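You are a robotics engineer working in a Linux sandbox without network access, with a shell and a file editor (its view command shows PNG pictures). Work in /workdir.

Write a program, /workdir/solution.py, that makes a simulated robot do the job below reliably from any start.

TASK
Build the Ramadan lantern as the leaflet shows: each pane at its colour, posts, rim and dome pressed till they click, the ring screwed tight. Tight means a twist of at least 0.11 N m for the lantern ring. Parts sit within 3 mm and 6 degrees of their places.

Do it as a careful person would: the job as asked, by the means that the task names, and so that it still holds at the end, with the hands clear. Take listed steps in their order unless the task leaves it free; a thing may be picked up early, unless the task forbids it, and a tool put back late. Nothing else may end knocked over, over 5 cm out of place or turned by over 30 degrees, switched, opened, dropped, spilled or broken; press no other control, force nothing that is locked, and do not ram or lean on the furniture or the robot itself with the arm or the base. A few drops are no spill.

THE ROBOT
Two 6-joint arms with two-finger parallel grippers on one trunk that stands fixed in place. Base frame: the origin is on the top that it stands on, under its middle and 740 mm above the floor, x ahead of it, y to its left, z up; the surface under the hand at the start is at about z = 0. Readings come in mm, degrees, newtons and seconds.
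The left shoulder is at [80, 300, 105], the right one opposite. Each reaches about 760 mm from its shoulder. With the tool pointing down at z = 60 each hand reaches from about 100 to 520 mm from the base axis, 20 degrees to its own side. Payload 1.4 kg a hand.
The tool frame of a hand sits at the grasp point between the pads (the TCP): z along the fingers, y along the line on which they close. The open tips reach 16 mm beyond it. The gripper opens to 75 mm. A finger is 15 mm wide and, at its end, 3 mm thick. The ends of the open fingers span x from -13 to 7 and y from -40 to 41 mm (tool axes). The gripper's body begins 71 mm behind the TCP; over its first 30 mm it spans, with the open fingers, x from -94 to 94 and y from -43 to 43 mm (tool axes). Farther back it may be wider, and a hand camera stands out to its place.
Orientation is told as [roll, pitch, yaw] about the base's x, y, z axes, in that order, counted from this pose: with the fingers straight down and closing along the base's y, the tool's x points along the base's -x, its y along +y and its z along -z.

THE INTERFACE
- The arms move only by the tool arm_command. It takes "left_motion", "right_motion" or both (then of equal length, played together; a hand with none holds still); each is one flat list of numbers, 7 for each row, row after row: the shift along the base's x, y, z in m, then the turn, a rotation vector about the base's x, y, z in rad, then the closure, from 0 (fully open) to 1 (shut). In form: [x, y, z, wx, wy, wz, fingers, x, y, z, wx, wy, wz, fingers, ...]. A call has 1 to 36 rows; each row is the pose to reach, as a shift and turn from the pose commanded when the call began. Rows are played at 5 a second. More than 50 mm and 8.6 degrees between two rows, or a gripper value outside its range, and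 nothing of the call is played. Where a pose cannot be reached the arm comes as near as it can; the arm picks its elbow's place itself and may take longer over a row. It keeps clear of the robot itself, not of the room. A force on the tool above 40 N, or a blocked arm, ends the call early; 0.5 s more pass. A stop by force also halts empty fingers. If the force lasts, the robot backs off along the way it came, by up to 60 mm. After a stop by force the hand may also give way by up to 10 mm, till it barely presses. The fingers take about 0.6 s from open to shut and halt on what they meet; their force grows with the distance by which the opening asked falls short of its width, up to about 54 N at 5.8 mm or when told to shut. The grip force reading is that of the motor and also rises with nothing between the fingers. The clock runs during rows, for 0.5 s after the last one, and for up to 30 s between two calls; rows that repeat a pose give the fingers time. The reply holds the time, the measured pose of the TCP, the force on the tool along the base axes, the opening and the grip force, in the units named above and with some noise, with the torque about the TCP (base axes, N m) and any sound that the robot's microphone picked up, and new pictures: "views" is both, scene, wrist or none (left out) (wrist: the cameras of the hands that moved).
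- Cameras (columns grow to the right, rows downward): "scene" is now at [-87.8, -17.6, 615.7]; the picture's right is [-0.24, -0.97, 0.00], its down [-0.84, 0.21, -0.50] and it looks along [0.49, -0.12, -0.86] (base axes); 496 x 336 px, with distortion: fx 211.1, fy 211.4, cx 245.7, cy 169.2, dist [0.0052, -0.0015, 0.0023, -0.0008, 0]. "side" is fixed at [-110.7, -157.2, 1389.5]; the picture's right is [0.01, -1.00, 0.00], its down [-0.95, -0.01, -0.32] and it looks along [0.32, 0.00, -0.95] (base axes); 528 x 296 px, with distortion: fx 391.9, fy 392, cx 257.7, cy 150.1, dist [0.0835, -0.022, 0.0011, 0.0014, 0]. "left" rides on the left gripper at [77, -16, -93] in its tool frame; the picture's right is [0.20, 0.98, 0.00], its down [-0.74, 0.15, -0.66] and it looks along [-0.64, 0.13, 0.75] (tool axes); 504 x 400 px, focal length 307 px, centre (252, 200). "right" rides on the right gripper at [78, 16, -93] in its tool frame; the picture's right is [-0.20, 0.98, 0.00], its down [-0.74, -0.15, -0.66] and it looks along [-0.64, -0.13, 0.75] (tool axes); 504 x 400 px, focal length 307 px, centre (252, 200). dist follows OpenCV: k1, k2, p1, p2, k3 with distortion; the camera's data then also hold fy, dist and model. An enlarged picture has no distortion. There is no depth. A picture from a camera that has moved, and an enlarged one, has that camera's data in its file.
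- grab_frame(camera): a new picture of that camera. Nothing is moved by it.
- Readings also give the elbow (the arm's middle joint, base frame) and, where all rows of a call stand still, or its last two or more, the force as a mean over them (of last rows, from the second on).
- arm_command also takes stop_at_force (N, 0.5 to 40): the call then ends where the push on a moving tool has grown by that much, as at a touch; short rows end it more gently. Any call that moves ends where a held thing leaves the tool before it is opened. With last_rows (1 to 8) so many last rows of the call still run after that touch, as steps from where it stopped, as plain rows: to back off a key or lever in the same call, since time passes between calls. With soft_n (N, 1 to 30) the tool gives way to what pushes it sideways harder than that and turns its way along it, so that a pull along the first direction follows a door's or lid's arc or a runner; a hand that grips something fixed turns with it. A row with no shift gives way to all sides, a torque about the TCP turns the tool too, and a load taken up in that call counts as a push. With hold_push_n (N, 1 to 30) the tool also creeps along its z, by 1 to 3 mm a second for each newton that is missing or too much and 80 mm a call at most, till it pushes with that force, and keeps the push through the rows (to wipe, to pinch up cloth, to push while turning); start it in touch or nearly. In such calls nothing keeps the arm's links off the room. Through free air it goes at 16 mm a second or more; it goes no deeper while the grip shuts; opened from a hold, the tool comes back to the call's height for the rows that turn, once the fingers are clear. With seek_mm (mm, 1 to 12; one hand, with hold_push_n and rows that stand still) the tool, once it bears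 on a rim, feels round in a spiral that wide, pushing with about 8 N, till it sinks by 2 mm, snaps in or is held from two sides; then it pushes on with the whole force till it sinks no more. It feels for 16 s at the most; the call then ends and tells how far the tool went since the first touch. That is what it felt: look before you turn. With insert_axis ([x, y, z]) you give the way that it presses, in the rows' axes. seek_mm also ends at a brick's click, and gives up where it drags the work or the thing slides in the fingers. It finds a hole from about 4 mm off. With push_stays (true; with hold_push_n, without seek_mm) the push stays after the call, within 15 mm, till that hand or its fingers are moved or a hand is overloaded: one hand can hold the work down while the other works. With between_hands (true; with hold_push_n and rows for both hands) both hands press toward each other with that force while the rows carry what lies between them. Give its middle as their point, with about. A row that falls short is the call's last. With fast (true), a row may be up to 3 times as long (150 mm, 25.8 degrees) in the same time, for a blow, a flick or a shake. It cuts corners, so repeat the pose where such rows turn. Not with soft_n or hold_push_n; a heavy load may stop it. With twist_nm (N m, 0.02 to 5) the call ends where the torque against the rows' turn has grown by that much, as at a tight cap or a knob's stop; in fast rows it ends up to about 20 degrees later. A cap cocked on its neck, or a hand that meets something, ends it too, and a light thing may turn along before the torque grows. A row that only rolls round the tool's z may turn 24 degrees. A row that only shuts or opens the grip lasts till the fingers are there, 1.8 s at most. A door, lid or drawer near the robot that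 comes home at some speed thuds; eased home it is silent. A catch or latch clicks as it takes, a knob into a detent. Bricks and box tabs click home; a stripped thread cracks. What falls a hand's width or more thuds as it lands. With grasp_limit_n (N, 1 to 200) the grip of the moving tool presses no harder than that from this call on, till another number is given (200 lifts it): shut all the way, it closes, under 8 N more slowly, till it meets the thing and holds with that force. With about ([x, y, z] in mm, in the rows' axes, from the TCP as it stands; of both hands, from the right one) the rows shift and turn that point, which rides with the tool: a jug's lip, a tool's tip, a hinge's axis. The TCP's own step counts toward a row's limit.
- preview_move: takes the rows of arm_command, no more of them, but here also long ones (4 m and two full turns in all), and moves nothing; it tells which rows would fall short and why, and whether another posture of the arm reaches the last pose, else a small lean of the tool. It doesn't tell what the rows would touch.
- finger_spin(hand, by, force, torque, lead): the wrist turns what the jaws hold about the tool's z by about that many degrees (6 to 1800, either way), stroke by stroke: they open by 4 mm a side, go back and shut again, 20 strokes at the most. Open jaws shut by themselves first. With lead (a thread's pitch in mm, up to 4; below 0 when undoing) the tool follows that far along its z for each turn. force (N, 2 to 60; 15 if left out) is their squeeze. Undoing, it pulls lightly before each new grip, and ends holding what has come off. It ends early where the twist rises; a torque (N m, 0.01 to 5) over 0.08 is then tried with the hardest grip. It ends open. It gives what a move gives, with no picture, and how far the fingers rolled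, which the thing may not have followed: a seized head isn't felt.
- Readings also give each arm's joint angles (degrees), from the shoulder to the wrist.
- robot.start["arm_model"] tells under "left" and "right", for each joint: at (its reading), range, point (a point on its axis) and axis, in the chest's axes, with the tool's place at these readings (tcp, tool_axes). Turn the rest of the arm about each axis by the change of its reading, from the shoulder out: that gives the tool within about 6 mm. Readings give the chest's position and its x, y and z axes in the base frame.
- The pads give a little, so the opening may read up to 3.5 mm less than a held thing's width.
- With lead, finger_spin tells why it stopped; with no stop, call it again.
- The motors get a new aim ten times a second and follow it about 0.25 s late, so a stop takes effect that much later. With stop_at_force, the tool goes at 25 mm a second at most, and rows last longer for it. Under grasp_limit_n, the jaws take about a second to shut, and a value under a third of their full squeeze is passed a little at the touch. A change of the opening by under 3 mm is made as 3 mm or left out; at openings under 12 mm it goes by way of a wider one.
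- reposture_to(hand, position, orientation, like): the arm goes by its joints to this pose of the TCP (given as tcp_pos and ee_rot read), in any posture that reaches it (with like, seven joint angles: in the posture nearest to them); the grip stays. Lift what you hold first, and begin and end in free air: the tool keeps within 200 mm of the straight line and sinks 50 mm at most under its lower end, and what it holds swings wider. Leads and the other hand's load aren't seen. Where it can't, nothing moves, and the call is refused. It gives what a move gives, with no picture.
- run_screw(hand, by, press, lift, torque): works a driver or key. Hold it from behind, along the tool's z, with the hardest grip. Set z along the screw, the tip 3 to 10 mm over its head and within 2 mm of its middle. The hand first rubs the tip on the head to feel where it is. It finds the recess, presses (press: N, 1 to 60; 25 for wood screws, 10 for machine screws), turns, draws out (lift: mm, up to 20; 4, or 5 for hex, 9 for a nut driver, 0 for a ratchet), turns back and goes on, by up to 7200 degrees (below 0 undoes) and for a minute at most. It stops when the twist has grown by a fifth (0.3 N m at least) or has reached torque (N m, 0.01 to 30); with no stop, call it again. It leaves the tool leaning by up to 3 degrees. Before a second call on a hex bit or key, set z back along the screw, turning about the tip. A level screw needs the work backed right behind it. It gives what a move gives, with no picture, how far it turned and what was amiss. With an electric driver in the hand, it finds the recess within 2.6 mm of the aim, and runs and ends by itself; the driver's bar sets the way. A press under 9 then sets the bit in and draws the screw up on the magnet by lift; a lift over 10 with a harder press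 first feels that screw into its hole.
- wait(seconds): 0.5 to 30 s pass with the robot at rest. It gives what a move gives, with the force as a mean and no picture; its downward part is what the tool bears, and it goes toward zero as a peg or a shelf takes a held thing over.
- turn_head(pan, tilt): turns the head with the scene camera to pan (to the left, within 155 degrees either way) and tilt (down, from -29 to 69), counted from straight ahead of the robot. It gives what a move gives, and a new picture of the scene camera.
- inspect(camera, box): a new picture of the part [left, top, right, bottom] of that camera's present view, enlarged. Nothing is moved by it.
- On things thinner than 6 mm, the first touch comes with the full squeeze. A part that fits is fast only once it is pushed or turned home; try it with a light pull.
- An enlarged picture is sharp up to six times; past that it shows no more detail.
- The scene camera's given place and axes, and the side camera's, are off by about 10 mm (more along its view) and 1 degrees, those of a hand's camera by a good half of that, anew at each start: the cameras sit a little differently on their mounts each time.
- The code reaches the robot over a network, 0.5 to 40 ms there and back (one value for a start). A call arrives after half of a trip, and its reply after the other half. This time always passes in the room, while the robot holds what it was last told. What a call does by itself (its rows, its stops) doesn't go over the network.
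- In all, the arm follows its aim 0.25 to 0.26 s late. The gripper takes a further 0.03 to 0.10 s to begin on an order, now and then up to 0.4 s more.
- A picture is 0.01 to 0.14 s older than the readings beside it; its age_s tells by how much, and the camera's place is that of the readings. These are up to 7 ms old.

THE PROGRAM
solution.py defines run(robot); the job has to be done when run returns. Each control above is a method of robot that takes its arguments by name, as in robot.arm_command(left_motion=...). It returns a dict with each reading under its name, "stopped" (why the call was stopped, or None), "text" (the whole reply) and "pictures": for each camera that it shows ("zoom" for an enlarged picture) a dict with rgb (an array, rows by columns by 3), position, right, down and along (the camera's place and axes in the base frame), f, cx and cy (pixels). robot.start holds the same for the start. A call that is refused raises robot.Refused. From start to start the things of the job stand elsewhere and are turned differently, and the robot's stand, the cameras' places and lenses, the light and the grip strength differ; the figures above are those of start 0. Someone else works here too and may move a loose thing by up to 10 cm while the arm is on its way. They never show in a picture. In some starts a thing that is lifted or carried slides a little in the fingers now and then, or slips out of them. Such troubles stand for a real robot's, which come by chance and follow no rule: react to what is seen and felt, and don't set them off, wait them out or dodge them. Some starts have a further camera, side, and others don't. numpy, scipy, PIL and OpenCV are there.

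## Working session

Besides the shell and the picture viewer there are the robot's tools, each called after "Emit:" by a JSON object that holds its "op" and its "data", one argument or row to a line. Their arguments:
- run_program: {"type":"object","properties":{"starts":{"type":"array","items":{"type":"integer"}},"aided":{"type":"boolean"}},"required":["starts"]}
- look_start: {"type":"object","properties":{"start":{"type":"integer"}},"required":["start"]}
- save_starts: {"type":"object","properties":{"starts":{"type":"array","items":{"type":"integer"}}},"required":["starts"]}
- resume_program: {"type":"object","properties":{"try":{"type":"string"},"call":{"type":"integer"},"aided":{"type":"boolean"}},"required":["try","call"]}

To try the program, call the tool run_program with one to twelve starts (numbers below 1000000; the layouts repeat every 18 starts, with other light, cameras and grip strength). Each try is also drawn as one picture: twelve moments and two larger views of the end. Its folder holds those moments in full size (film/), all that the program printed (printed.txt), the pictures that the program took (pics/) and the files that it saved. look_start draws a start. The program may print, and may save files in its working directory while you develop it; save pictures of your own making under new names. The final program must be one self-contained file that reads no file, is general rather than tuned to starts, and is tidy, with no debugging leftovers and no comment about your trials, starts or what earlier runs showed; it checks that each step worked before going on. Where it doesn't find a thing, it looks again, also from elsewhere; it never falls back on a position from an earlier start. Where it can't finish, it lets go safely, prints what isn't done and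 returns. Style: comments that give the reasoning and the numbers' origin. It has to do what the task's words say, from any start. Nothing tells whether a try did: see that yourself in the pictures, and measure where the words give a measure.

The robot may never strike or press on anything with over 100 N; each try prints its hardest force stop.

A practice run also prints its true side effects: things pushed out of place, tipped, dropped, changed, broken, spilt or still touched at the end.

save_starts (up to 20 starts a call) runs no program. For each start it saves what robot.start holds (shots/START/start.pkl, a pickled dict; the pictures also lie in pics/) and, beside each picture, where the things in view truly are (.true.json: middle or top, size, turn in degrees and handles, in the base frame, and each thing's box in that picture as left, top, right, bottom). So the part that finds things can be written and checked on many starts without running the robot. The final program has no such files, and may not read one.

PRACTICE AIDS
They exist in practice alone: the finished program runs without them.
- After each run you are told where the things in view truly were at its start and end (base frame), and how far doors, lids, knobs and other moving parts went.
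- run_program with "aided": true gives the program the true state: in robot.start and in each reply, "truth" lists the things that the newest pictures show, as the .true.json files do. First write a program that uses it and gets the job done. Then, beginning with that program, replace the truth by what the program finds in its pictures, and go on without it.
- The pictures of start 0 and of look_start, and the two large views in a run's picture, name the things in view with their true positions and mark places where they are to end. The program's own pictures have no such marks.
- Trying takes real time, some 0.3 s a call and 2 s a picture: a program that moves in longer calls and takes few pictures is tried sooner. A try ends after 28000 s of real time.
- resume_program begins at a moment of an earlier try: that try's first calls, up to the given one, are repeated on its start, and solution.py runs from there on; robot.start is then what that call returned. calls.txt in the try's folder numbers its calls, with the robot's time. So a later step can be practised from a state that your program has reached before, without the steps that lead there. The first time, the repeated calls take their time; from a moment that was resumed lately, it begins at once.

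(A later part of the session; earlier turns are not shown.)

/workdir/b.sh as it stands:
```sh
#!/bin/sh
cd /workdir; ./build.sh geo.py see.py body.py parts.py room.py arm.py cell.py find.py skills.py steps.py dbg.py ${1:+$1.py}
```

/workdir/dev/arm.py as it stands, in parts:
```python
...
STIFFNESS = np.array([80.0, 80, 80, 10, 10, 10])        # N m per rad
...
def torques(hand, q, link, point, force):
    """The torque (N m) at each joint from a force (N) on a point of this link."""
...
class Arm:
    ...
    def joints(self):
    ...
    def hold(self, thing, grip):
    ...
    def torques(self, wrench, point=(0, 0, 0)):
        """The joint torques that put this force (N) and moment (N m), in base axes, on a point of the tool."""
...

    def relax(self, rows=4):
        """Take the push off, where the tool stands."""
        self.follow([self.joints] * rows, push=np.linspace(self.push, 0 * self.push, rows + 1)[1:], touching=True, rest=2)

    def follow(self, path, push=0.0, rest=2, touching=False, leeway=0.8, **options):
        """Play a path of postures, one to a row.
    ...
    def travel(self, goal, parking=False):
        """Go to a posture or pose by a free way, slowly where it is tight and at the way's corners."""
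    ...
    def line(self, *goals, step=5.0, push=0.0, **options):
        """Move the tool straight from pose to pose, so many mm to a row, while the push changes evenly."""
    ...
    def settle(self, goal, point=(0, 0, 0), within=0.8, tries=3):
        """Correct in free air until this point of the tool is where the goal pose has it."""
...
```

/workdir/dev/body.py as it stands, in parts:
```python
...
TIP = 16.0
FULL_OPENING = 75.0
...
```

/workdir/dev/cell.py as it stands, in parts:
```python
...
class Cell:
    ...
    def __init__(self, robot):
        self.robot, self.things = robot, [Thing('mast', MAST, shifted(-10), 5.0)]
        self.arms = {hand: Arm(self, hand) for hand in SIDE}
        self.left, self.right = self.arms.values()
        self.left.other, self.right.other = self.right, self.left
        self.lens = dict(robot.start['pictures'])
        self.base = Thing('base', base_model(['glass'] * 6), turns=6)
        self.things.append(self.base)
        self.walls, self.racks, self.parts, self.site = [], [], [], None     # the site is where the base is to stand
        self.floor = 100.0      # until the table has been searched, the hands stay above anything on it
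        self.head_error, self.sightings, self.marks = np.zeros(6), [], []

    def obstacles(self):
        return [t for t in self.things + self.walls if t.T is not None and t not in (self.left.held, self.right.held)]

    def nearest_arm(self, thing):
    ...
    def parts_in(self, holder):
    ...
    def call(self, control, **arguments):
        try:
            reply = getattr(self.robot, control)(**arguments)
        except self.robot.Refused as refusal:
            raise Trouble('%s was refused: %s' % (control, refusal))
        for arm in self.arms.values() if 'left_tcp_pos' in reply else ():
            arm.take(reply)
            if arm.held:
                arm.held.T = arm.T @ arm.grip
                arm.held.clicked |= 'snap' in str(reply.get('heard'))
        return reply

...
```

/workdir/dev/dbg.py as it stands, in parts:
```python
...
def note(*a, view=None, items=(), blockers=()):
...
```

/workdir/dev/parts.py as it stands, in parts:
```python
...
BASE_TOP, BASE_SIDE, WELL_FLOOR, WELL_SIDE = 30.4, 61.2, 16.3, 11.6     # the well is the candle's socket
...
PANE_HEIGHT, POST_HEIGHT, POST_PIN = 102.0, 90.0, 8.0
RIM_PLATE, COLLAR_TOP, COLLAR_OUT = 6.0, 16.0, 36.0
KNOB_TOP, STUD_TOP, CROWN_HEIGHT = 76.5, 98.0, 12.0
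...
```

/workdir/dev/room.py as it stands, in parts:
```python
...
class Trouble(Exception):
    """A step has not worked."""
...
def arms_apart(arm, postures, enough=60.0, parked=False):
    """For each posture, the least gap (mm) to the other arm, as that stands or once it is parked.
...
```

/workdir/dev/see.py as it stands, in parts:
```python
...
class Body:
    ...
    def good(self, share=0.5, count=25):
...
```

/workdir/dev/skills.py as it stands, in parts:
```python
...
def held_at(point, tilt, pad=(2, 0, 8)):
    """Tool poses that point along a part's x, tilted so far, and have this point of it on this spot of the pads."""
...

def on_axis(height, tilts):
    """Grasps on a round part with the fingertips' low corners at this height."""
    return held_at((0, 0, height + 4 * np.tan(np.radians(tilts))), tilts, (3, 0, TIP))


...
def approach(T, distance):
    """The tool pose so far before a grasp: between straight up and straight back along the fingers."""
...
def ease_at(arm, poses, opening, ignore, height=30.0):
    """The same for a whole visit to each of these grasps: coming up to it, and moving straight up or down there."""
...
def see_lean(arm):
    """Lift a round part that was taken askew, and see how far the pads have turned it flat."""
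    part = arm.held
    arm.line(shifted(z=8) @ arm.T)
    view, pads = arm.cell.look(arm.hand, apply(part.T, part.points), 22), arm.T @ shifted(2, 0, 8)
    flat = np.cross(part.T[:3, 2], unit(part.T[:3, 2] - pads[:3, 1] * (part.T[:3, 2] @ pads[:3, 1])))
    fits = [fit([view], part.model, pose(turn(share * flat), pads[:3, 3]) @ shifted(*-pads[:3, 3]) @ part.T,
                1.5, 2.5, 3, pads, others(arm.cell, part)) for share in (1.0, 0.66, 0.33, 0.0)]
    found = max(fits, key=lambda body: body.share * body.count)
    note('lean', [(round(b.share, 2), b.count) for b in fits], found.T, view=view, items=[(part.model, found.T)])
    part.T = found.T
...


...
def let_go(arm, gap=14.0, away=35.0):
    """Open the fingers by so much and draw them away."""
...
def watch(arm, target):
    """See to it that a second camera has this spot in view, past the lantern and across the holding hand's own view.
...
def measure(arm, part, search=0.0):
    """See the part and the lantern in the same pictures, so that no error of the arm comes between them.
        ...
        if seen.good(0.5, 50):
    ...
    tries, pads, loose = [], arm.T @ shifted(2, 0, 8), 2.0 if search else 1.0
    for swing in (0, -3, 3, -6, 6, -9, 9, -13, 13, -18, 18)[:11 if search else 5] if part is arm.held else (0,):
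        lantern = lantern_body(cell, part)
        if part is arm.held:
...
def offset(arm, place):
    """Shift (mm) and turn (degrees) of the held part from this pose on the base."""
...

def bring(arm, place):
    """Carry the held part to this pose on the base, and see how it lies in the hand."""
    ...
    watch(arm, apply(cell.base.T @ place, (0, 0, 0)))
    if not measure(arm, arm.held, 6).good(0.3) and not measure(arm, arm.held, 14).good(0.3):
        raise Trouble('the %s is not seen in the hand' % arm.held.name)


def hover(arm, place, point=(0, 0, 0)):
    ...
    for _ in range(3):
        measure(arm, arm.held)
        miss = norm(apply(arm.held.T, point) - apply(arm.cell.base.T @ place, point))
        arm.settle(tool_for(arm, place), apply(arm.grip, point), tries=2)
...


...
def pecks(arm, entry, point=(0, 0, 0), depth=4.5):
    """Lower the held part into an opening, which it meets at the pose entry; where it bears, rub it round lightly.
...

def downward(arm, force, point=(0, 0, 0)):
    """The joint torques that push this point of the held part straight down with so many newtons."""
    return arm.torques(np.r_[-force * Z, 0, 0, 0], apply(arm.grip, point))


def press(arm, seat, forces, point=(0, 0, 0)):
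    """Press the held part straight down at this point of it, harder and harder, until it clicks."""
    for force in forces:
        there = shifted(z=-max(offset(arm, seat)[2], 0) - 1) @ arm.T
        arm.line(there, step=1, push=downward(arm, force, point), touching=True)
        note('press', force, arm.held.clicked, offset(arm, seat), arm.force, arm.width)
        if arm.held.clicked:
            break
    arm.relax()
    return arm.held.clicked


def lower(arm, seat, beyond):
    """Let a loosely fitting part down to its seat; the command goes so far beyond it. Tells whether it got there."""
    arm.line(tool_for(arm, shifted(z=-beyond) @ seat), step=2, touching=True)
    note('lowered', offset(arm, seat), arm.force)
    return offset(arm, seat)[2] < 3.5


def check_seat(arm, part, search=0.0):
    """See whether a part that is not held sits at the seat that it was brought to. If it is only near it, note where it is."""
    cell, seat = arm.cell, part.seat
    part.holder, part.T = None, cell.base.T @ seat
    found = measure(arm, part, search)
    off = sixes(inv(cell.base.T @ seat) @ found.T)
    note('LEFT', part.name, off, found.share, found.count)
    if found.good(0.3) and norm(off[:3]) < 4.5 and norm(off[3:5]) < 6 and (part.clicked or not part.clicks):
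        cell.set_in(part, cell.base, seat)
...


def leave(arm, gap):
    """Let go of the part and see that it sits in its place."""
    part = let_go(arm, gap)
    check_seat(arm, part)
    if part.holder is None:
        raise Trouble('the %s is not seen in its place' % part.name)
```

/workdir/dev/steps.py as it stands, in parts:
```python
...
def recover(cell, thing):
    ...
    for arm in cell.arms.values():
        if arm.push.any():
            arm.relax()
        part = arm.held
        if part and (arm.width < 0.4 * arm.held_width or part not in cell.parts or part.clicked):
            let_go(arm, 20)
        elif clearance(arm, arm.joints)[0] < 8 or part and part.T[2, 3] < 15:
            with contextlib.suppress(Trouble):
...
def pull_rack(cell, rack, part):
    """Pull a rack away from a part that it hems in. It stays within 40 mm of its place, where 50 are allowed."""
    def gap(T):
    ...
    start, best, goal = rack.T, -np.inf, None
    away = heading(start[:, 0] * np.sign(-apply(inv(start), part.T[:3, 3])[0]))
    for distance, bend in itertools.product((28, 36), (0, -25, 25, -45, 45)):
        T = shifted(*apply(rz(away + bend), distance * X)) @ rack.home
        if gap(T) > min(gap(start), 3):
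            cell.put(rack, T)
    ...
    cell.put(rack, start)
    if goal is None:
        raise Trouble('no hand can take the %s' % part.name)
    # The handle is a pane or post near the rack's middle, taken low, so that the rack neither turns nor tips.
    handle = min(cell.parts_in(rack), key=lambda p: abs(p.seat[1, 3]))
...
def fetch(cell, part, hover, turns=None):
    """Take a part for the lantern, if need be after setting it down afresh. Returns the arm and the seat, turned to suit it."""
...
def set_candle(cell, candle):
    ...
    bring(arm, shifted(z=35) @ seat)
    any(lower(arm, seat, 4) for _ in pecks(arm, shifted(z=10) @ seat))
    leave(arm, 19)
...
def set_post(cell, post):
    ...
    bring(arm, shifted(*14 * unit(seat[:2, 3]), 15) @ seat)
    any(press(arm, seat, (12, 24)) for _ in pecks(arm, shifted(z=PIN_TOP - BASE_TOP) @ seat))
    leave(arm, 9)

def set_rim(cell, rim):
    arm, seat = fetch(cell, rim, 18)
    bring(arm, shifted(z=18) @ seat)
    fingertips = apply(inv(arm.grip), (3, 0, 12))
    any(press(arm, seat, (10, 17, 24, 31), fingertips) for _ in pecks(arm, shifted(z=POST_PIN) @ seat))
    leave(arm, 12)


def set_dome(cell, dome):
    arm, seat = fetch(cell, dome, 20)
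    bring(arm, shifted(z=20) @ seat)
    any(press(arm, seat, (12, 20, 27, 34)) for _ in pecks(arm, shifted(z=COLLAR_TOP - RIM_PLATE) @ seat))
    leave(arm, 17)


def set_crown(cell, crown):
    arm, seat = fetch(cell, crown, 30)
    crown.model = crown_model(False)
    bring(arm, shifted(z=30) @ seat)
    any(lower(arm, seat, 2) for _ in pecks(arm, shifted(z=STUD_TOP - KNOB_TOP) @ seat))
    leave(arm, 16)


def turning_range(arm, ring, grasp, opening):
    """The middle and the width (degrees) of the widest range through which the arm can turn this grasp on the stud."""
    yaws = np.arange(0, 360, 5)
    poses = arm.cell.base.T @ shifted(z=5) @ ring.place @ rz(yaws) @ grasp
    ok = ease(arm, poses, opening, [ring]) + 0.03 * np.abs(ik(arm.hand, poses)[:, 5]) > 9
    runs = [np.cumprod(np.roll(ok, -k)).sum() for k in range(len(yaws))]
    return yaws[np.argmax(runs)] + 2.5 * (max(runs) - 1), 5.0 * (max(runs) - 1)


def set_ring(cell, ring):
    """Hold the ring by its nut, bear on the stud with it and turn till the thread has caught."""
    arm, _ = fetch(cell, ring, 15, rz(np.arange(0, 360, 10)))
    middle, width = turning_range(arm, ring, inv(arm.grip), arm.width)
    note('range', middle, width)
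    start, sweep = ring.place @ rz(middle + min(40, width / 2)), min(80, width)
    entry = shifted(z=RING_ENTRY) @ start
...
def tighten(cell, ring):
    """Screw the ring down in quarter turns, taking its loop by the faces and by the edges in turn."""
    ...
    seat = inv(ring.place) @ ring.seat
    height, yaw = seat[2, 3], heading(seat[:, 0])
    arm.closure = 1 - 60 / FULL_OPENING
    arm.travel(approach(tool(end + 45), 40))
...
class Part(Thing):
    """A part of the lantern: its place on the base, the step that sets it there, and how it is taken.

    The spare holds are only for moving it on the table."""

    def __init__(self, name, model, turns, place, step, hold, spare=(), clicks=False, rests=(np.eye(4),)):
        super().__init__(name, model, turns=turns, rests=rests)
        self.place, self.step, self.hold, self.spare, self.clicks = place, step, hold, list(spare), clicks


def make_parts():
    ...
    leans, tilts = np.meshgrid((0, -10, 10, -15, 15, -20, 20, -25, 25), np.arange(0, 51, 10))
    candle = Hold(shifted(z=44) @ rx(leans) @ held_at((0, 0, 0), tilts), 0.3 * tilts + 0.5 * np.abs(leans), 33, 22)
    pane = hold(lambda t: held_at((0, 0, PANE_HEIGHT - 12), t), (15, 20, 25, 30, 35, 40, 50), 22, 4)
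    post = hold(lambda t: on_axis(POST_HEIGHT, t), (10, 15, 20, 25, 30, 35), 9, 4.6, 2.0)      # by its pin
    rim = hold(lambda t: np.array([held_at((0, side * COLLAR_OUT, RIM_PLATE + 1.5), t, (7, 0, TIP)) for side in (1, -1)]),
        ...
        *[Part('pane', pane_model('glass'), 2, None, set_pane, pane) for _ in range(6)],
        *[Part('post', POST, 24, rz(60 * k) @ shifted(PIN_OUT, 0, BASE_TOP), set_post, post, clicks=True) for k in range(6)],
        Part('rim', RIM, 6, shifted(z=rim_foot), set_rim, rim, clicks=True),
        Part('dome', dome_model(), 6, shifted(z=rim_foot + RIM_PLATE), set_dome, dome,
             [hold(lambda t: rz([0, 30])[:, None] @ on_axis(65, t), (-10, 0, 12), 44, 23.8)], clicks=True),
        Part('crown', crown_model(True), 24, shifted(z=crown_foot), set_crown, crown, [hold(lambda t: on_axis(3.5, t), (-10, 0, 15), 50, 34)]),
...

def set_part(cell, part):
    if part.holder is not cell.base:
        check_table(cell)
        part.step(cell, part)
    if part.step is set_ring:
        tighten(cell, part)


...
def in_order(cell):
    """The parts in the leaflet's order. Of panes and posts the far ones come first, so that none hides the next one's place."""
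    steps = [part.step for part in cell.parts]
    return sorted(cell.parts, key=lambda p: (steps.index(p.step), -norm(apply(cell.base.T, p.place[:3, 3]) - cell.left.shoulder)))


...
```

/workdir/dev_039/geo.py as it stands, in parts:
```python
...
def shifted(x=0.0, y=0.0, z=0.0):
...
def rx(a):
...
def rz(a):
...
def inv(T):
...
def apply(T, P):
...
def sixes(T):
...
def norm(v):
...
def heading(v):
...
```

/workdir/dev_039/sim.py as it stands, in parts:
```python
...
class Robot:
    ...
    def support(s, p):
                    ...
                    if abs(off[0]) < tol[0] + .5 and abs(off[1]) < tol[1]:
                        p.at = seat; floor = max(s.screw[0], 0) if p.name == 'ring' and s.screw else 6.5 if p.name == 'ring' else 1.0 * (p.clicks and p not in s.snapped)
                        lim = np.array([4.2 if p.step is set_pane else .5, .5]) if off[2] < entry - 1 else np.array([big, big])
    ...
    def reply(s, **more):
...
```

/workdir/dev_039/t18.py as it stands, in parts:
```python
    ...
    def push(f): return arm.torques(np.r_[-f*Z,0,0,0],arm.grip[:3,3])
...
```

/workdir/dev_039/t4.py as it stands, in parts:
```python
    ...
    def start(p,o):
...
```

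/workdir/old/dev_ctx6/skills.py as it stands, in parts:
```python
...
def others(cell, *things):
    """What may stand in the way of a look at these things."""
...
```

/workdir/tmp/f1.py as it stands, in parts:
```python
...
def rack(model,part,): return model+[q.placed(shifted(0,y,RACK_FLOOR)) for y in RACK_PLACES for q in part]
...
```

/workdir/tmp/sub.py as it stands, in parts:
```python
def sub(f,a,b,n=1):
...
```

```bash
cd /workdir && python3 - <<'EOF'
import sys; sys.path.insert(0,'tmp')
from sub import sub
sub('cell.py','''                arm.held.clicked |= 'snap' in str(reply.get('heard'))
''','''        heard = str(reply.get('heard'))
        if self.fitting and ('snap' in heard or 'pop' in heard):        # a pop is a click coming undone
            self.fitting.clicked = heard.rfind('snap') > heard.rfind('pop')
''')
sub('cell.py','''        self.floor = 100.0 ''','''        self.fitting = None     # the part that is being built in
        self.floor = 100.0 ''')
sub('steps.py','''def set_part(cell, part):
''','''def set_part(cell, part):
    cell.fitting = part
''')
sub('arm.py','''    def relax(self, rows=4):
        """Take the push off, where the tool stands."""
        self.follow([self.joints] * rows, push=np.linspace(self.push, 0 * self.push, rows + 1)[1:], touching=True, rest=2)
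''','''    def relax(self, rows=4, push=np.zeros(6)):
        """Take the push off, or down to this one, where the tool stands."""
        self.follow([self.joints] * rows, push=np.linspace(self.push, push, rows + 1)[1:], touching=True)
''')
sub('skills.py','''    for swing in (0, -3, 3, -6, 6, -9, 9, -13, 13, -18, 18)[:11 if search else 5] if part is arm.held else (0,):
''','''    swings = sorted([0] + [side * a for a in (3, 6, 9, 13, 18, 24, 31) for side in (-1, 1) if a <= 6 + 2 * search], key=abs)
    for swing in swings if part is arm.held else (0,):
''')
sub('skills.py','''def bring(arm, place):''','''def see_held(arm, search=0.0):
    """Measure how the held part lies over the lantern; where that is unclear, search farther for it."""
    if not measure(arm, arm.held, search).good(0.55) and not measure(arm, arm.held, search + 7).good(0.4):
        raise Trouble('the %s is not seen in the hand' % arm.held.name)


def bring(arm, place):''')
sub('skills.py','''    if not measure(arm, arm.held, 6).good(0.3) and not measure(arm, arm.held, 14).good(0.3):
        raise Trouble('the %s is not seen in the hand' % arm.held.name)
''','''    see_held(arm, 6)
''')
sub('skills.py','''        measure(arm, arm.held)
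        miss =''','''        see_held(arm)
        miss =''')
sub('skills.py','''def downward(arm, force, point=(0, 0, 0)):
    """The joint torques that push this point of the held part straight down with so many newtons."""
    return arm.torques(np.r_[-force * Z, 0, 0, 0], apply(arm.grip, point))


def press(arm, seat, forces, point=(0, 0, 0)):
    """Press the held part straight down at this point of it, harder and harder, until it clicks."""
    for force in forces:
        there = shifted(z=-max(offset(arm, seat)[2], 0) - 1) @ arm.T
        arm.line(there, step=1, push=downward(arm, force, point), touching=True)
        note('press', force, arm.held.clicked, offset(arm, seat), arm.force, arm.width)
        if arm.held.clicked:
            break
    arm.relax()
    return arm.held.clicked
''','''def downward(arm, force, point=(0, 0, 0)):
    """The joint torques that push this point of the held part, or of the empty tool, straight down with so many newtons."""
    return arm.torques(np.r_[-force * Z, 0, 0, 0], apply(arm.grip, point) if arm.held else point)


def press(arm, seat, forces, point=(0, 0, 0)):
    """Press the held part straight down at this point of it, harder and harder, until it clicks.

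    With nothing under it the soft arm would dive by 2 to 4 mm for each newton. So the first push is light,
    and before a hard one the part has to be seen over its seat."""
    for force in (4, *forces):
        if force > 14:
            measure(arm, arm.held)
        off = offset(arm, seat)
        if arm.held.clicked or force > 4 and not (norm(off[:2]) < 5 and -3.5 < off[2] < 6):
            break
        arm.line(shifted(z=-max(off[2], 0) - 1) @ arm.T, step=1, push=downward(arm, force, point), touching=True)
        note('press', force, arm.held.clicked, offset(arm, seat), arm.force, arm.width)
    # Some push is left on, or the arm's spring-back might pull the part off again.
    arm.relax(push=downward(arm, 2.5 * (offset(arm, seat)[2] > -8), point))
    return arm.held.clicked
''')
sub('skills.py','''def check_seat(arm, part, search=0.0):
    """See whether a part that is not held sits at the seat that it was brought to. If it is only near it, note where it is."""
''','''def check_seat(arm, part, search=0.0):
    """See whether a part that is not held sits at the seat that it was brought to, and note that or where else it is.

    Tells whether it was seen."""
''')
sub('skills.py',''' and norm(off[3:5]) < 6 and (part.clicked or not part.clicks):''',''' and norm(off[3:5]) < 6:''')
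sub('skills.py','''    height + 4''' if False else '''    return held_at((0, 0, height + 4 * np.tan(np.radians(tilts))), tilts, (3, 0, TIP))
''','''    return held_at((0, 0, height + inset * np.tan(np.radians(tilts))), tilts, (7 - inset, 0, TIP))
''')
sub('skills.py','''def on_axis(height, tilts):
    """Grasps on a round part with the fingertips' low corners at this height."""''','''def on_axis(height, tilts, inset=4.0):
    """Grasps on a round part with the fingertips' low corners at about this height, and its axis so far in from them."""''')
sub('steps.py',"on_axis(POST_HEIGHT, t), (10, 15, 20, 25, 30, 35), 9","on_axis(POST_HEIGHT, t, 2.8), (10, 15, 20, 25, 30, 35, 42, 50), 9")
sub('steps.py',"press(arm, seat, (12, 24))","press(arm, seat, (12, 18, 25))")
sub('steps.py','''def set_rim(cell, rim):
    arm, seat = fetch(cell, rim, 18)
    bring(arm, shifted(z=18) @ seat)
    fingertips = apply(inv(arm.grip), (3, 0, 12))
    any(press(arm, seat, (10, 17, 24, 31), fingertips) for _ in pecks(arm, shifted(z=POST_PIN) @ seat))
    leave(arm, 12)
''','''def set_rim(cell, rim):
    """The rim is held at one side, so it is only laid on the pins here, and pressed home afterwards."""
    arm, seat = fetch(cell, rim, 18)
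    bring(arm, shifted(z=18) @ seat)
    for _ in pecks(arm, shifted(z=POST_PIN) @ seat):
        if press(arm, seat, (9,), apply(inv(arm.grip), (3, 0, 12))) or -3.5 < offset(arm, seat)[2] < 4.5:
            break
    leave(arm, 12)


def press_home(cell, part):
    """Press a part that lies at its seat with the empty fingers, till it clicks."""
    poses = (cell.base.T @ part.seat @ part.alike)[:, None] @ part.presses.poses
    scores = np.array([ease_at(arm, poses, part.presses.opening, [part], 15) - part.presses.costs for arm in cell.arms.values()])
    if np.isinf(scores.max()):
        raise Trouble('no hand can press the %s' % part.name)
    i, j, k = np.unravel_index(np.argmax(scores), scores.shape)
    arm, fingertips = list(cell.arms.values())[i], (4, 0, TIP)
    on_base = inv(cell.base.T) @ poses[j, k]
    arm.closure = 1 - part.presses.opening / FULL_OPENING
    arm.travel(approach(poses[j, k], 25))
    watch(arm, apply(part.T, part.middle))
    for height in (10, 4):
        measure(arm, part)
        arm.settle(shifted(z=height) @ cell.base.T @ on_base, fingertips)
    goal = cell.base.T @ on_base
    arm.line(shifted(z=-3) @ goal, step=2, touching=True)
    for force in (4, 12, 19, 25, 30, 34):       # the robot gives up at 40 N, and presses some 3 N harder than asked
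        arm.line(shifted(z=-1.5) @ arm.T, step=0.8, push=downward(arm, force, fingertips), touching=True)
        sunk = (apply(goal, fingertips) - apply(arm.T, fingertips))[2]
        note('press home', force, part.clicked, sixes(inv(goal) @ arm.T), sunk, arm.force, arm.width)
        if part.clicked or sunk > 6 + 0.3 * force:      # the joints' flex alone makes it seem to sink 0.3 mm a newton
            break
    arm.relax()
    arm.line(approach(arm.T, 35))
    if not part.clicked:
        raise Trouble('the %s does not click' % part.name)
''')
sub('steps.py','''    if part.step is set_ring:
        tighten(cell, part)
''','''    if part.presses and not part.clicked:
        press_home(cell, part)
    if part.step is set_ring:
        tighten(cell, part)
''')
sub('steps.py','''    The spare holds are only for moving it on the table."""

    def __init__(self, name, model, turns, place, step, hold, spare=(), clicks=False, rests=(np.eye(4),)):
        super().__init__(name, model, turns=turns, rests=rests)
        self.place, self.step, self.hold, self.spare, self.clicks = place, step, hold, list(spare), clicks
''','''    The spare holds are only for moving it on the table. A part that has to click has presses: where the fingertips push it home."""

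    def __init__(self, name, model, turns, place, step, hold, spare=(), presses=None, rests=(np.eye(4),)):
        super().__init__(name, model, turns=turns, rests=rests)
        self.place, self.step, self.hold, self.spare, self.presses = place, step, hold, list(spare), presses
''')
sub('steps.py','''    return [
        Part('candle',''','''    # Empty fingers press a post on its shoulder, the rim on two corners of its collar and the dome on its knob.
    on_post = hold(lambda t: on_axis(POST_HEIGHT, t, 2.8), (10, 20, 30, 40), 6.5, 0)
    on_rim = hold(lambda t: rz(90) @ on_axis(COLLAR_TOP - 1.5, t, 3.0), (10, 20, 30, 40), FULL_OPENING, 0)
    on_dome = hold(lambda t: rz([0, 20, 40])[:, None] @ on_axis(KNOB_TOP, t, 1.0), (25, 30, 35, 40, 45), 12, 0)
    return [
        Part('candle',''')
sub('steps.py',"set_post, post, clicks=True)","set_post, post, presses=on_post)")
sub('steps.py',"set_rim, rim, clicks=True)","set_rim, rim, presses=on_rim)")
sub('steps.py',"44, 23.8)], clicks=True)","44, 23.8)], on_dome)")
sub('steps.py','''        if arm.push.any():
            arm.relax()
        part = arm.held
        if part and (arm.width < 0.4 * arm.held_width or part not in cell.parts or part.clicked):
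            let_go(arm, 20)
        elif''','''        part = arm.held
        if arm.push.any() and not (part and part.clicked):
            arm.relax()
        if part and (arm.width < 0.4 * arm.held_width or part not in cell.parts or part.clicked):
            let_go(arm, 12)
        elif''')
# ring height
sub('steps.py','''            height, yaw = seat[2, 3], heading(seat[:, 0])
        begin''','''            # Each picture tells the height to 1.5 mm only, but the thread tells exactly how it changes.
            height, yaw = height + (seat[2, 3] - height) / min(2 + stroke / 3, 5), heading(seat[:, 0])
        begin''')
# posts: order and pulling
sub('steps.py','''    """The parts in the leaflet's order. Of panes and posts the far ones come first, so that none hides the next one's place."""
    steps = [part.step for part in cell.parts]
    return sorted(cell.parts, key=lambda p: (steps.index(p.step), -norm(apply(cell.base.T, p.place[:3, 3]) - cell.left.shoulder)))
''','''    """The parts in the leaflet's order. Of panes and posts the far places come first, so that none hides the next one.

    The posts are taken from right to left: the one nearest the leaflet may need its rack pulled, by one of the others."""
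    def nearness(place):
        return -norm(apply(cell.base.T, place[:3, 3]) - cell.left.shoulder)

    posts = cell.parts_in(cell.racks[1])
    for post, place in zip(sorted(posts, key=lambda p: p.T[1, 3]), sorted((p.place for p in posts), key=nearness)):
        post.place = place
    steps = [part.step for part in cell.parts]
    return sorted(cell.parts, key=lambda p: (steps.index(p.step), nearness(p.place)))
''')
sub('steps.py','''    away = heading(start[:, 0] * np.sign(-apply(inv(start), part.T[:3, 3])[0]))
    for distance, bend in itertools.product((28, 36), (0, -25, 25, -45, 45)):
        T = shifted(*apply(rz(away + bend), distance * X)) @ rack.home
''','''    for distance, bend in itertools.product((26, 36), range(0, 360, 30)):
        T = rack.home @ shifted(*apply(rz(bend), distance * X))
''')
sub('steps.py','''    """Pull a rack away from a part that it hems in. It stays within 40 mm of its place, where 50 are allowed."""''',
 '''    """Pull a rack so that a part in it or beside it can be taken. It stays within 40 mm of its place, where 50 are allowed."""''')
sub('steps.py','''    if goal is None:
        raise Trouble('no hand can take the %s' % part.name)
    # The handle''','''    if goal is None or not cell.parts_in(rack):
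        raise Trouble('no hand can take the %s' % part.name)
    # The handle''')
sub('steps.py','''    any(lower(arm, seat, 4) for _ in pecks(arm, shifted(z=10) @ seat))''','''    any(lower(arm, seat, 4) for _ in pecks(arm, shifted(z=BASE_TOP - WELL_FLOOR) @ seat))''')
sub('steps.py',"shifted(z=44) @ rx(leans)","shifted(z=47) @ rx(leans)")
sub('sim.py',"p.clicks","bool(p.presses)",2)
EOF
grep -n "clicks" dev/*.py | grep -v "dev/t[0-9c]\|dev/x" | cut -c1-140; sed -n 55,200p dev/sim.py | cut -c1-260
```

```text
dev/dbg.py:45:    st = dict(calls=DBG['calls'], cell=dict(plain(cell, ('floor', 'head_error', 'marks', 'site', 'clicks') + ('sightings',) * 
dev/skills.py:310:    """Press the held part straight down at this point of it, harder and harder, until it clicks.
dev/steps.py:279:    """Press a part that lies at its seat with the empty fingers, till it clicks."""
class Robot:
    Refused = Refused
    def __init__(s, layout, seed, opt):
        s.rng = rng = np.random.default_rng(seed); s.opt = opt; L = pickle.load(open('/workdir/tmp/layouts.pkl', 'rb'))[layout]
        s.start = st = pickle.load(open(f'/workdir/shots/{layout}/start.pkl', 'rb')); st.pop('truth', None); st['text'] = ''
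        s.w = w = Cell(s); furnish(w); s.t = 0.0; s.head = camera_pose(st['pictures']['scene']); s.head_err = small(rng.normal(0, [5, 5, 9, .5, .5, .5]))
        s.marks = ('blue', 'red', 'green') * 2; w.base.model = base_model(s.marks); w.floor = 0
        for p, c in zip(w.parts_in(w.racks[0]), ('red', 'red', 'green', 'green', 'blue', 'blue')): p.model = pane_model(c); p.name = c + ' pane'
        for t in w.things:
            if t.name in L: w.put(t, L[t.name].copy())
        a, b, c = L['walls']; w.walls = [Thing('wall', [Piece('wall', block((0, 400), (-1500, 1500), (0, 1500)))], rz(h) @ shifted(d)) for h, d in ((0, a), (90, b), (-90, -c))]
        s.table = [Piece('table', block((-300, 900), (-1000, 1000), (-20, 0)))]
        for arm in w.arms.values():
            arm.errors = ERRORS + SPREAD * rng.normal(0, 0.6, 24) * np.r_[[1] * 6, [0.3] * 12, [1] * 6]; arm.slack = 0; arm.cmd = arm.aim; arm.free = arm.q.copy(); arm.F = 0; arm.Mz = 0
        s.snapped, s.screw, s.hit, s.moved, s.grabs, s.slip = set(), None, {}, False, 0, None
    def say(s, *a):
        if 'note' in globals(): note('SIM', *a)
        s.said = getattr(s, 'said', 0) + 1
        if s.said < 12: print('   SIM %.0f' % s.t, *a)
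    def seats(s, p):
        w = s.w
        if p.step is set_pane: return [rz(60 * k + 30) @ shifted(SLOT_OUT, 0, WELL_FLOOR) @ rz(90) for k in range(6)], BASE_TOP - WELL_FLOOR, (4, 2)
        if p.step is set_post: return [rz(60 * k) @ shifted(PIN_OUT, 0, BASE_TOP) for k in range(6)], 7.6, (2, 2)
        return [p.place], dict(candle=10, rim=8, dome=10, crown=21.5, ring=9.5)[p.name], (2.2, 2.2)
    def support(s, p):
        """A frame, and the box in it to which the held part's origin is kept."""
        w = s.w; p.at = None; big = 1e3
        if p in w.parts:
            seats, entry, tol = s.seats(p)
            for seat in seats:
                S = w.base.T @ seat; off = (inv(S) @ p.T)[:3, 3]
                if norm(off[:2]) < 12 and off[2] > -12:
                    if abs(off[0]) < tol[0] + .5 and abs(off[1]) < tol[1]:
                        p.at = seat; floor = max(s.screw[0], 0) if p.name == 'ring' and s.screw else 6.5 if p.name == 'ring' else 1.0 * (bool(p.presses) and p not in s.snapped)
                        lim = np.array([4.2 if p.step is set_pane else .5, .5]) if off[2] < entry - 1 else np.array([big, big])
                        return S, np.r_[-lim, floor], np.r_[lim, floor if p.name == 'ring' and s.screw else big]
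                    return S, np.r_[-big, -big, entry - (2.2 if p.step is set_pane else 0)], np.full(3, big)
        return np.eye(4), np.r_[-big, -big, p.T[2, 3] - apply(p.T, p.points)[:, 2].min()], np.full(3, big)
    def step(s, arm, T, reply):
        w = s.w; cmd = ik(arm.hand, T) + [0, 0.3, 0.5, 0.2, 0, 0]; old = arm.free; was = arm.q
        arm.free = np.clip(arm.free, cmd - FRICTION, cmd + FRICTION); arm.lag = np.clip(arm.lag + (arm.free - old) / np.maximum(arm.errors[6:12], 0.03), -1, 1)
        arm.q, arm.F, arm.Mz, p = arm.free, 0, 0, arm.held
        if p is None: return
        before = p.T
        if p not in w.parts:
            if p is w.base or not s.opt.get('static'): w.put(p, level(arm.T @ arm.grip))
            return
        S, lo, hi = s.support(p); arm.q = was
        for _ in range(5):
            J = np.array([arm.torques(np.r_[d, 0, 0, 0], arm.grip[:3, 3]) for d in S[:3, :3].T]); G = np.degrees(J / STIFFNESS); Jm = np.radians(J) * 1000
            loose = apply(inv(S), (arm.T @ arm.grip)[:3, 3]) + Jm @ (arm.free - arm.q); C = Jm @ G.T; F = np.zeros(3)
            for _ in range(40):
                for i in range(3): x = loose[i] + C[i] @ F - C[i, i] * F[i]; F[i] = (np.clip(x, lo[i], hi[i]) - x) / C[i, i]
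            arm.q = arm.free + F @ G
            if not F.any(): break
        arm.F = F[2]; p.T = arm.T @ arm.grip
        if True:
            if p.at is not None and bool(p.presses) and p not in s.snapped and arm.F > dict(post=7, rim=15, dome=24)[p.name]: s.snapped.add(p); reply['heard'] = 'snap'
        if p.name == 'ring' and p.at is not None:
            yaw = heading(p.T[:, 0]); turned = -wrap(yaw - heading(before[:, 0]))
            if s.screw: s.screw[0] -= turned / 360; arm.Mz = max(0, -s.screw[0]) * 360 * 0.016
            elif arm.F > 1.5 and turned > 2: s.screw = [s.opt.get('thread', 6.5)]
            if s.screw: p.T = shifted(*apply(w.base.T, p.at[:3, 3] + Z * max(s.screw[0], 0))) @ rz(yaw)
    def close(s, arm, want, reply):
        w = s.w
        if arm.held and want > arm.width + 1:
            p, arm.held = arm.held, None
            if p in w.parts:
                if getattr(p, 'at', None) is not None:
                    rel = inv(w.base.T @ p.at) @ p.T; yaw = heading(rel[:, 0]); yaw -= wrap(yaw, 360 / len(p.alike)) * (len(p.alike) < 10 and p.name != 'ring')
                    if p.step is set_pane and s.marks[int(round((heading(p.at[:, 3]) - 30) / 60)) % 6] not in p.name: s.say('WRONG COLOUR')
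                    w.set_in(p, w.base, p.at @ shifted(z=max(s.screw[0], 0) if p.name == 'ring' and s.screw else 0) @ rz(yaw))
                else: s.fall(p)
        if arm.held: return
        if want < arm.width - 0.5:
            back = inv(arm.T); best = None
            pad = np.array([(x, y, z) for x, z in ((6.5, 15.5), (2, 15), (-4, 15), (2, 12), (2, 8), (5, 3), (-8, 6), (5, -6), (-2, -5), (-14, 0)) for y in np.arange(-arm.width / 2, arm.width / 2, 0.2)])
            for t in w.parts + [w.base]:
                if t.T is None or norm(t.T[:3, 3] - arm.T[:3, 3]) > 130: continue
                P = apply(inv(t.T) @ arm.T, pad).T; ins = np.min([q.gap(P) for q in t.lumps[int(t.name == "post" and t.T[2, 2] > .9 and arm.width < 10.5):]], 0) < 0.05
                if t is w.base: ins &= np.hypot(P[0], P[1]) > WELL_SIDE
                if ins.any(): best = (t, pad[ins, 1].min(), pad[ins, 1].max()); break
            if best and best[2] - best[1] > want:
                t, lo, hi = best
                if t.holder in w.racks and arm.T[2, 3] < 75: t = t.holder
                arm.width = max(hi - lo - 0.8, 1.8); arm.held = t; arm.grip = (np.eye(4) if t.name == 'ring' and s.screw else shifted(y=-(lo + hi) / 2)) @ back @ t.T; t.holder = None; s.grabs += 1
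                if t.name == 'candle':
                    z = arm.grip[:3, 2]; c = np.array([2, 0, 8]); arm.grip = pose(turn(np.cross(z, unit(z * (1, 0, 1))) * s.opt.get('flat', 1)), c) @ shifted(*-c) @ arm.grip; arm.width = 21 if s.opt.get('flat', 1) else arm.width
                if t.name in str(s.opt.get('drop', '')).replace('_', ' ') and t in w.parts: s.slip = ['drop', s.t + s.rng.uniform(2, 5)]; s.opt.pop('drop')
                elif s.rng.uniform() < s.opt.get('slide', 0) and t in w.parts and not s.screw: s.slip = ['slide', s.t + s.rng.uniform(1, 8)]
                return
        arm.width = want
    def fall(s, p):
        w = s.w; low = apply(p.T, p.points)[:, 2].min(); p.inside = False
        if low < 3:
            k = np.argmin([min(angle((R @ A)[2, :3], p.T[2, :3]) for A in p.alike) for R in p.rests]); up = min((p.rests[k] @ A for A in p.alike), key=lambda R: angle(R[2, :3], p.T[2, :3]))
            yaw = turn_between(up, p.T); M = p.T[:3, :3] @ up[:3, :3].T; p.T = shifted(*apply(p.T, p.middle)[:2]) @ rz(heading(M[:, 0])) @ up; return
        rest = p.rests[s.rng.integers(len(p.rests))] if p.step not in (set_pane, set_post) else p.resting(rx(90)); at = apply(p.T, p.middle)
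        for r in range(20, 400, 2):
            spot = np.r_[at[:2] + s.rng.normal(0, r / 2, 2), 0]
            if table_gaps(w, spot[None], [p])[0] > np.linalg.norm(apply(rest, p.points)[:, :2], axis=1).max() and spot[0] > 150: break
        p.T = shifted(*spot) @ rz(s.rng.uniform(0, 360)) @ rest; s.say('FELL', p.name, 'from %.0f' % low, spot.round(), rest[2, :3].round(1))
    def reply(s, **more):
        r = dict(time=s.t, stopped=None, text='', pictures={})
        for h, a in s.w.arms.items():
            T = fk(h, a.q); r[h + '_tcp_pos'] = T[:3, 3].round(1); r[h + '_ee_rot'] = Rot.from_matrix((T @ DOWN)[:3, :3]).as_euler('xyz', degrees=True).round(1)
            r[h + '_width'] = round(a.width, 1); r[h + '_contact_force'] = [0, 0, a.F]; r[h + '_ft_torque'] = [0, 0, a.Mz + 0.03]; r[h + '_gripper_force'] = 0
        return {**r, **more}
    def arm_command(s, left_motion=None, right_motion=None, twist_nm=None, **k):
        w = s.w; arm = w.left if left_motion else w.right; rows = np.reshape(left_motion or right_motion, (-1, 7)); out = {}; start = arm.cmd
        if len(rows) > 36 or rows[:, 6].min() < 0 or rows[:, 6].max() > 1: raise Refused('rows')
        poses = [pose(turn(r[3:6]) @ start[:3, :3], start[:3, 3] + 1000 * r[:3]) for r in rows]
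        for a, b in zip([start] + poses, poses):
            if norm((a - b)[:3, 3]) > 50 or np.degrees(norm(turn_between(a, b))) > 8.6: raise Refused('row too long')
        for i, (T, r) in enumerate(zip(poses, rows)):
            s.t += 0.2; arm.cmd = T; s.step(arm, T, out)
            want = 75 * (1 - r[6]); s.close(arm, want if len(rows) == 1 or want > arm.width else max(want, arm.width - 25), out)
            if s.slip and arm.held and s.t > s.slip[1] and getattr(arm.held, 'at', None) is None:
                if s.slip[0] == 'slide':
                    d = np.r_[s.rng.normal(0, 2), 0, abs(s.rng.normal(0, 2)), 0, s.rng.normal(0, 4), 0]; arm.grip = shifted(2, 0, 8) @ small(d) @ shifted(-2, 0, -8) @ arm.grip; s.say('SLID', d.round(1))
                else: p, arm.held, arm.width = arm.held, None, 0.0; s.fall(p); out['stopped'] = 'the held thing left the tool'
                s.slip = None
            if arm.F > 40: out['stopped'] = 'force'
            if twist_nm and arm.Mz > twist_nm - 0.05: out['stopped'] = 'torque'
            if out.get('stopped'): arm.free = arm.q; arm.cmd = fk(arm.hand, arm.q); break
            if i % 2 == 0 or i == len(rows) - 1:
                centres, radii = arm_balls(arm.hand, arm.joints, arm.width, arm.load()); centres = centres[0].T.copy(); n = len(radii) - (len(arm.load()) if arm.held else 0)
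                for t in w.obstacles():
                    if t is arm.held or t.holder and t.holder is arm.held: continue
                    g = np.full(len(radii), 0.0); t.narrow(g, centres, radii)
                    if arm.held and (t.holder is w.base or t is w.base or t in w.racks) and (getattr(arm.held, 'at', 0) is not None or t in w.racks or arm.held.T[2, 3] < 45): g = g[:n]
                    if g.min() < -1.5 and s.t > s.hit.get(t, -9) + 6 and not (t is w.base and arm.T[2, 3] < 60 and not w.parts_in(t)): s.hit[t] = s.t; s.say('HIT', arm.hand, t.name, '%.1f' % g.min(), 'ball', np.argmin(g), 'load' * int(np.argmin(g) >= n))
                if (centres[2, ARM_BALLS:n] - radii[ARM_BALLS:n]).min() < -1.5: s.say('HIT table')
                if arms_apart(arm, arm.joints[None])[0] < -12: s.say('HIT other arm')
            name = str(s.opt.get('move', '')).replace('_', ' ')
            for t in w.things:
                if t.name == name and not s.moved and t.holder is None and not arm.held and 130 < norm(arm.T[:3, 3] - t.T[:3, 3]) < 190 and s.t > s.opt.get('after', 130):
                    for _ in range(99):
                        T2 = shifted(*s.rng.uniform(-70, 70, 2)) @ t.T
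                        if table_gaps(w, T2[None, :3, 3] * (1, 1, 0), [t] + w.parts_in(t))[0] > t.radius + 5 and T2[0, 3] > 130 + t.radius: s.moved = True; s.say('MOVED', name, (T2 - t.T)[:2, 3].round()); w.put(t, T2); break
        s.t += 0.5
        return s.reply(**out)
    def picture(s, name, box):
        w = s.w; lens = s.start['pictures'][name]; H, W = lens['rgb'].shape[:2]; k = W / (box[2] - box[0]); size = (W, int(round(k * (box[3] - box[1]))))
        f, c = lens['f'] * k, ((lens['cx'] - box[0] + 0.5) * k - 0.5, (lens['cy'] - box[1] + 0.5) * k - 0.5)
        told = s.head if name == 'scene' else fk(name, w.arms[name].q) @ w.arms[name].mount; true = s.head @ s.head_err if name == 'scene' else w.camera(name)
```

```bash
cd /workdir && python3 - <<'EOF'
import sys,re; sys.path.insert(0,'tmp')
from sub import sub
s=open('dev/steps.py').read()
a=s.index('def set_rim('); b=s.index('def set_dome(')
s=s[:a]+'''def press_collar(cell, rim):
    """Press on two opposite corners of the rim's collar with the open fingers, which loads all six pins alike."""
    tilts, fingertips = np.array([10, 20, 30, 40]), (4, 0, TIP)
    poses = ((rim.seat @ rim.alike)[:, None] @ rz(90) @ held_at((0, 0, COLLAR_TOP), tilts, fingertips))
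    scores = np.array([ease_at(arm, cell.base.T @ poses, FULL_OPENING, [rim], 15) - 0.4 * tilts for arm in cell.arms.values()])
    if np.isinf(scores.max()):
        raise Trouble('no hand can press the rim')
    i, j, k = np.unravel_index(np.argmax(scores), scores.shape)
    arm, on_base = list(cell.arms.values())[i], poses[j, k]
    arm.closure = 0.0
    arm.travel(approach(cell.base.T @ on_base, 25))
    watch(arm, apply(rim.T, rim.middle))
    for height in (10, 4):
        measure(arm, rim)
        arm.settle(shifted(z=height) @ cell.base.T @ on_base, fingertips)
    goal = cell.base.T @ on_base
    arm.line(shifted(z=-3) @ goal, step=2, touching=True)
    for force in (4, 12, 19, 25, 30, 34):       # the robot gives up at 40 N, and presses up to 3 N harder than asked
        arm.line(shifted(z=-1.5) @ arm.T, step=0.8, push=downward(arm, force, fingertips), touching=True)
        sunk = (apply(goal, fingertips) - apply(arm.T, fingertips))[2]
        note('collar', force, rim.clicked, sixes(inv(goal) @ arm.T), sunk, arm.force, arm.width)
        if rim.clicked or sunk > 6 + 0.3 * force:       # the joints' flex alone makes it seem to sink 0.3 mm a newton
            break
    arm.relax()
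    arm.line(approach(arm.T, 35))
    return arm


def set_rim(cell, rim):
    """The rim is held at one side, so it is only laid on the pins with that grip."""
    arm, seat = fetch(cell, rim, 18)
    bring(arm, shifted(z=18) @ seat)
    for _ in pecks(arm, shifted(z=POST_PIN) @ seat):
        if press(arm, seat, (9,), apply(inv(arm.grip), (3, 0, 12))) or -3.5 < offset(arm, seat)[2] < 4.5:
            break
    let_go(arm, 12)
    confirm(arm if rim.clicked else press_collar(cell, rim), rim)


'''+s[b:]
a=s.index("    # Empty fingers press a post"); b=s.index("    return [\n        Part('candle'")
s=s[:a]+s[b:]
open('dev/steps.py','w').write(s)
sub('steps.py','''    if part.presses and not part.clicked:
        press_home(cell, part)
''','')
sub('steps.py',''' A part that has to click has presses: where the fingertips push it home."""''','"""')
sub('steps.py',"spare=(), presses=None,","spare=(), clicks=False,")
sub('steps.py',"self.spare, self.presses = place, step, hold, list(spare), presses","self.spare, self.clicks = place, step, hold, list(spare), clicks")
sub('steps.py',"presses=on_post","clicks=True"); sub('steps.py',"presses=on_rim","clicks=True"); sub('steps.py',"44, 23.8)], on_dome)","44, 23.8)], clicks=True)")
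sub('skills.py',''' and norm(off[3:5]) < 6:''',''' and norm(off[3:5]) < 6 and (part.clicked or not part.clicks):''')
sub('skills.py','''def leave(arm, gap):
    """Let go of the part and see that it sits in its place."""
    part = let_go(arm, gap)
    check_seat(arm, part)
    if part.holder is None:
        raise Trouble('the %s is not seen in its place' % part.name)
''','''def confirm(arm, part):
    check_seat(arm, part)
    if part.holder is None:
        raise Trouble('the %s %s' % (part.name, 'has not clicked' if part.clicks and not part.clicked else 'is not seen in its place'))


def leave(arm, gap):
    """Let go of the part and see that it sits in its place."""
    confirm(arm, let_go(arm, gap))
''')
sub('sim.py',"bool(p.presses)","p.clicks",2)
sub('sim.py',"candle=10,","candle=14,")
sub('sim.py',"dict(post=7, rim=15, dome=24)[p.name]","dict(post=s.opt.get('postf', 7), rim=99, dome=24)[p.name]")
sub('sim.py','''        if p is None: return
''','''        if p is None:
            rim = [t for t in w.parts if t.name == 'rim'][0]
            if rim.holder is w.base and len(w.parts_in(w.base)) and arm.width > 70:
                pt = np.array([4, 0, TIP]); want = arm.q; arm.q = was
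                if norm(apply(inv(rim.T) @ arm.T, pt)[:2]) < 4:
                    for _ in range(4):
                        J = arm.torques(np.r_[Z, 0, 0, 0], pt); G = np.degrees(J / STIFFNESS); Jm = np.radians(J) * 1000
                        arm.F = max(0, (COLLAR_TOP - apply(inv(rim.T) @ arm.T, pt)[2] - Jm @ (want - arm.q)) / (Jm @ G))
                        JJ = np.array([arm.torques(np.r_[d, 0, 0, 0], pt) for d in np.eye(3)]); GG = np.degrees(JJ / STIFFNESS); M = np.radians(JJ) * 1000
                        if arm.F > 0: F = np.linalg.solve(M @ GG.T, np.r_[0, 0, COLLAR_TOP - apply(inv(rim.T) @ arm.T, pt)[2]] - M @ (want - arm.q)); arm.F = F[2]; arm.q = want + F @ GG
                        else: arm.q = want
                    if arm.F > 22 and rim not in s.snapped: s.snapped.add(rim); reply['heard'] = 'snap'
                else: arm.q = want
            return
''')
sub('sim.py',"arms_apart(arm, arm.joints[None])[0] < -12","arms_apart(arm, arm.joints[None])[0] < -20")
EOF
cat tmp/many.sh; ./b.sh; time tmp/many.sh "0 17 10 7" 3
```

```text
#!/bin/bash
# many.sh "layouts" seed opts...
export OMP_NUM_THREADS=1 OPENBLAS_NUM_THREADS=1; cp /workdir/solution.py /workdir/tmp/sol_$$.py; export SOL=/workdir/tmp/sol_$$.py
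L=$1; S=$2; shift 2
echo $L | tr ' ' '\n' | xargs -P 2 -I{} sh -c "timeout 900 python3 /workdir/dev/sim.py {} $S $* > /workdir/tmp/o_{}_$S.txt 2>&1"
for l in $L; do echo "== $l"; uniq -c /workdir/tmp/o_${l}_$S.txt | tail -n 12 | cut -c5-200; done; rm $SOL
Still running in the background as job /tmp/bash_jobs.1000/662020c665fa (pid 10058).
```

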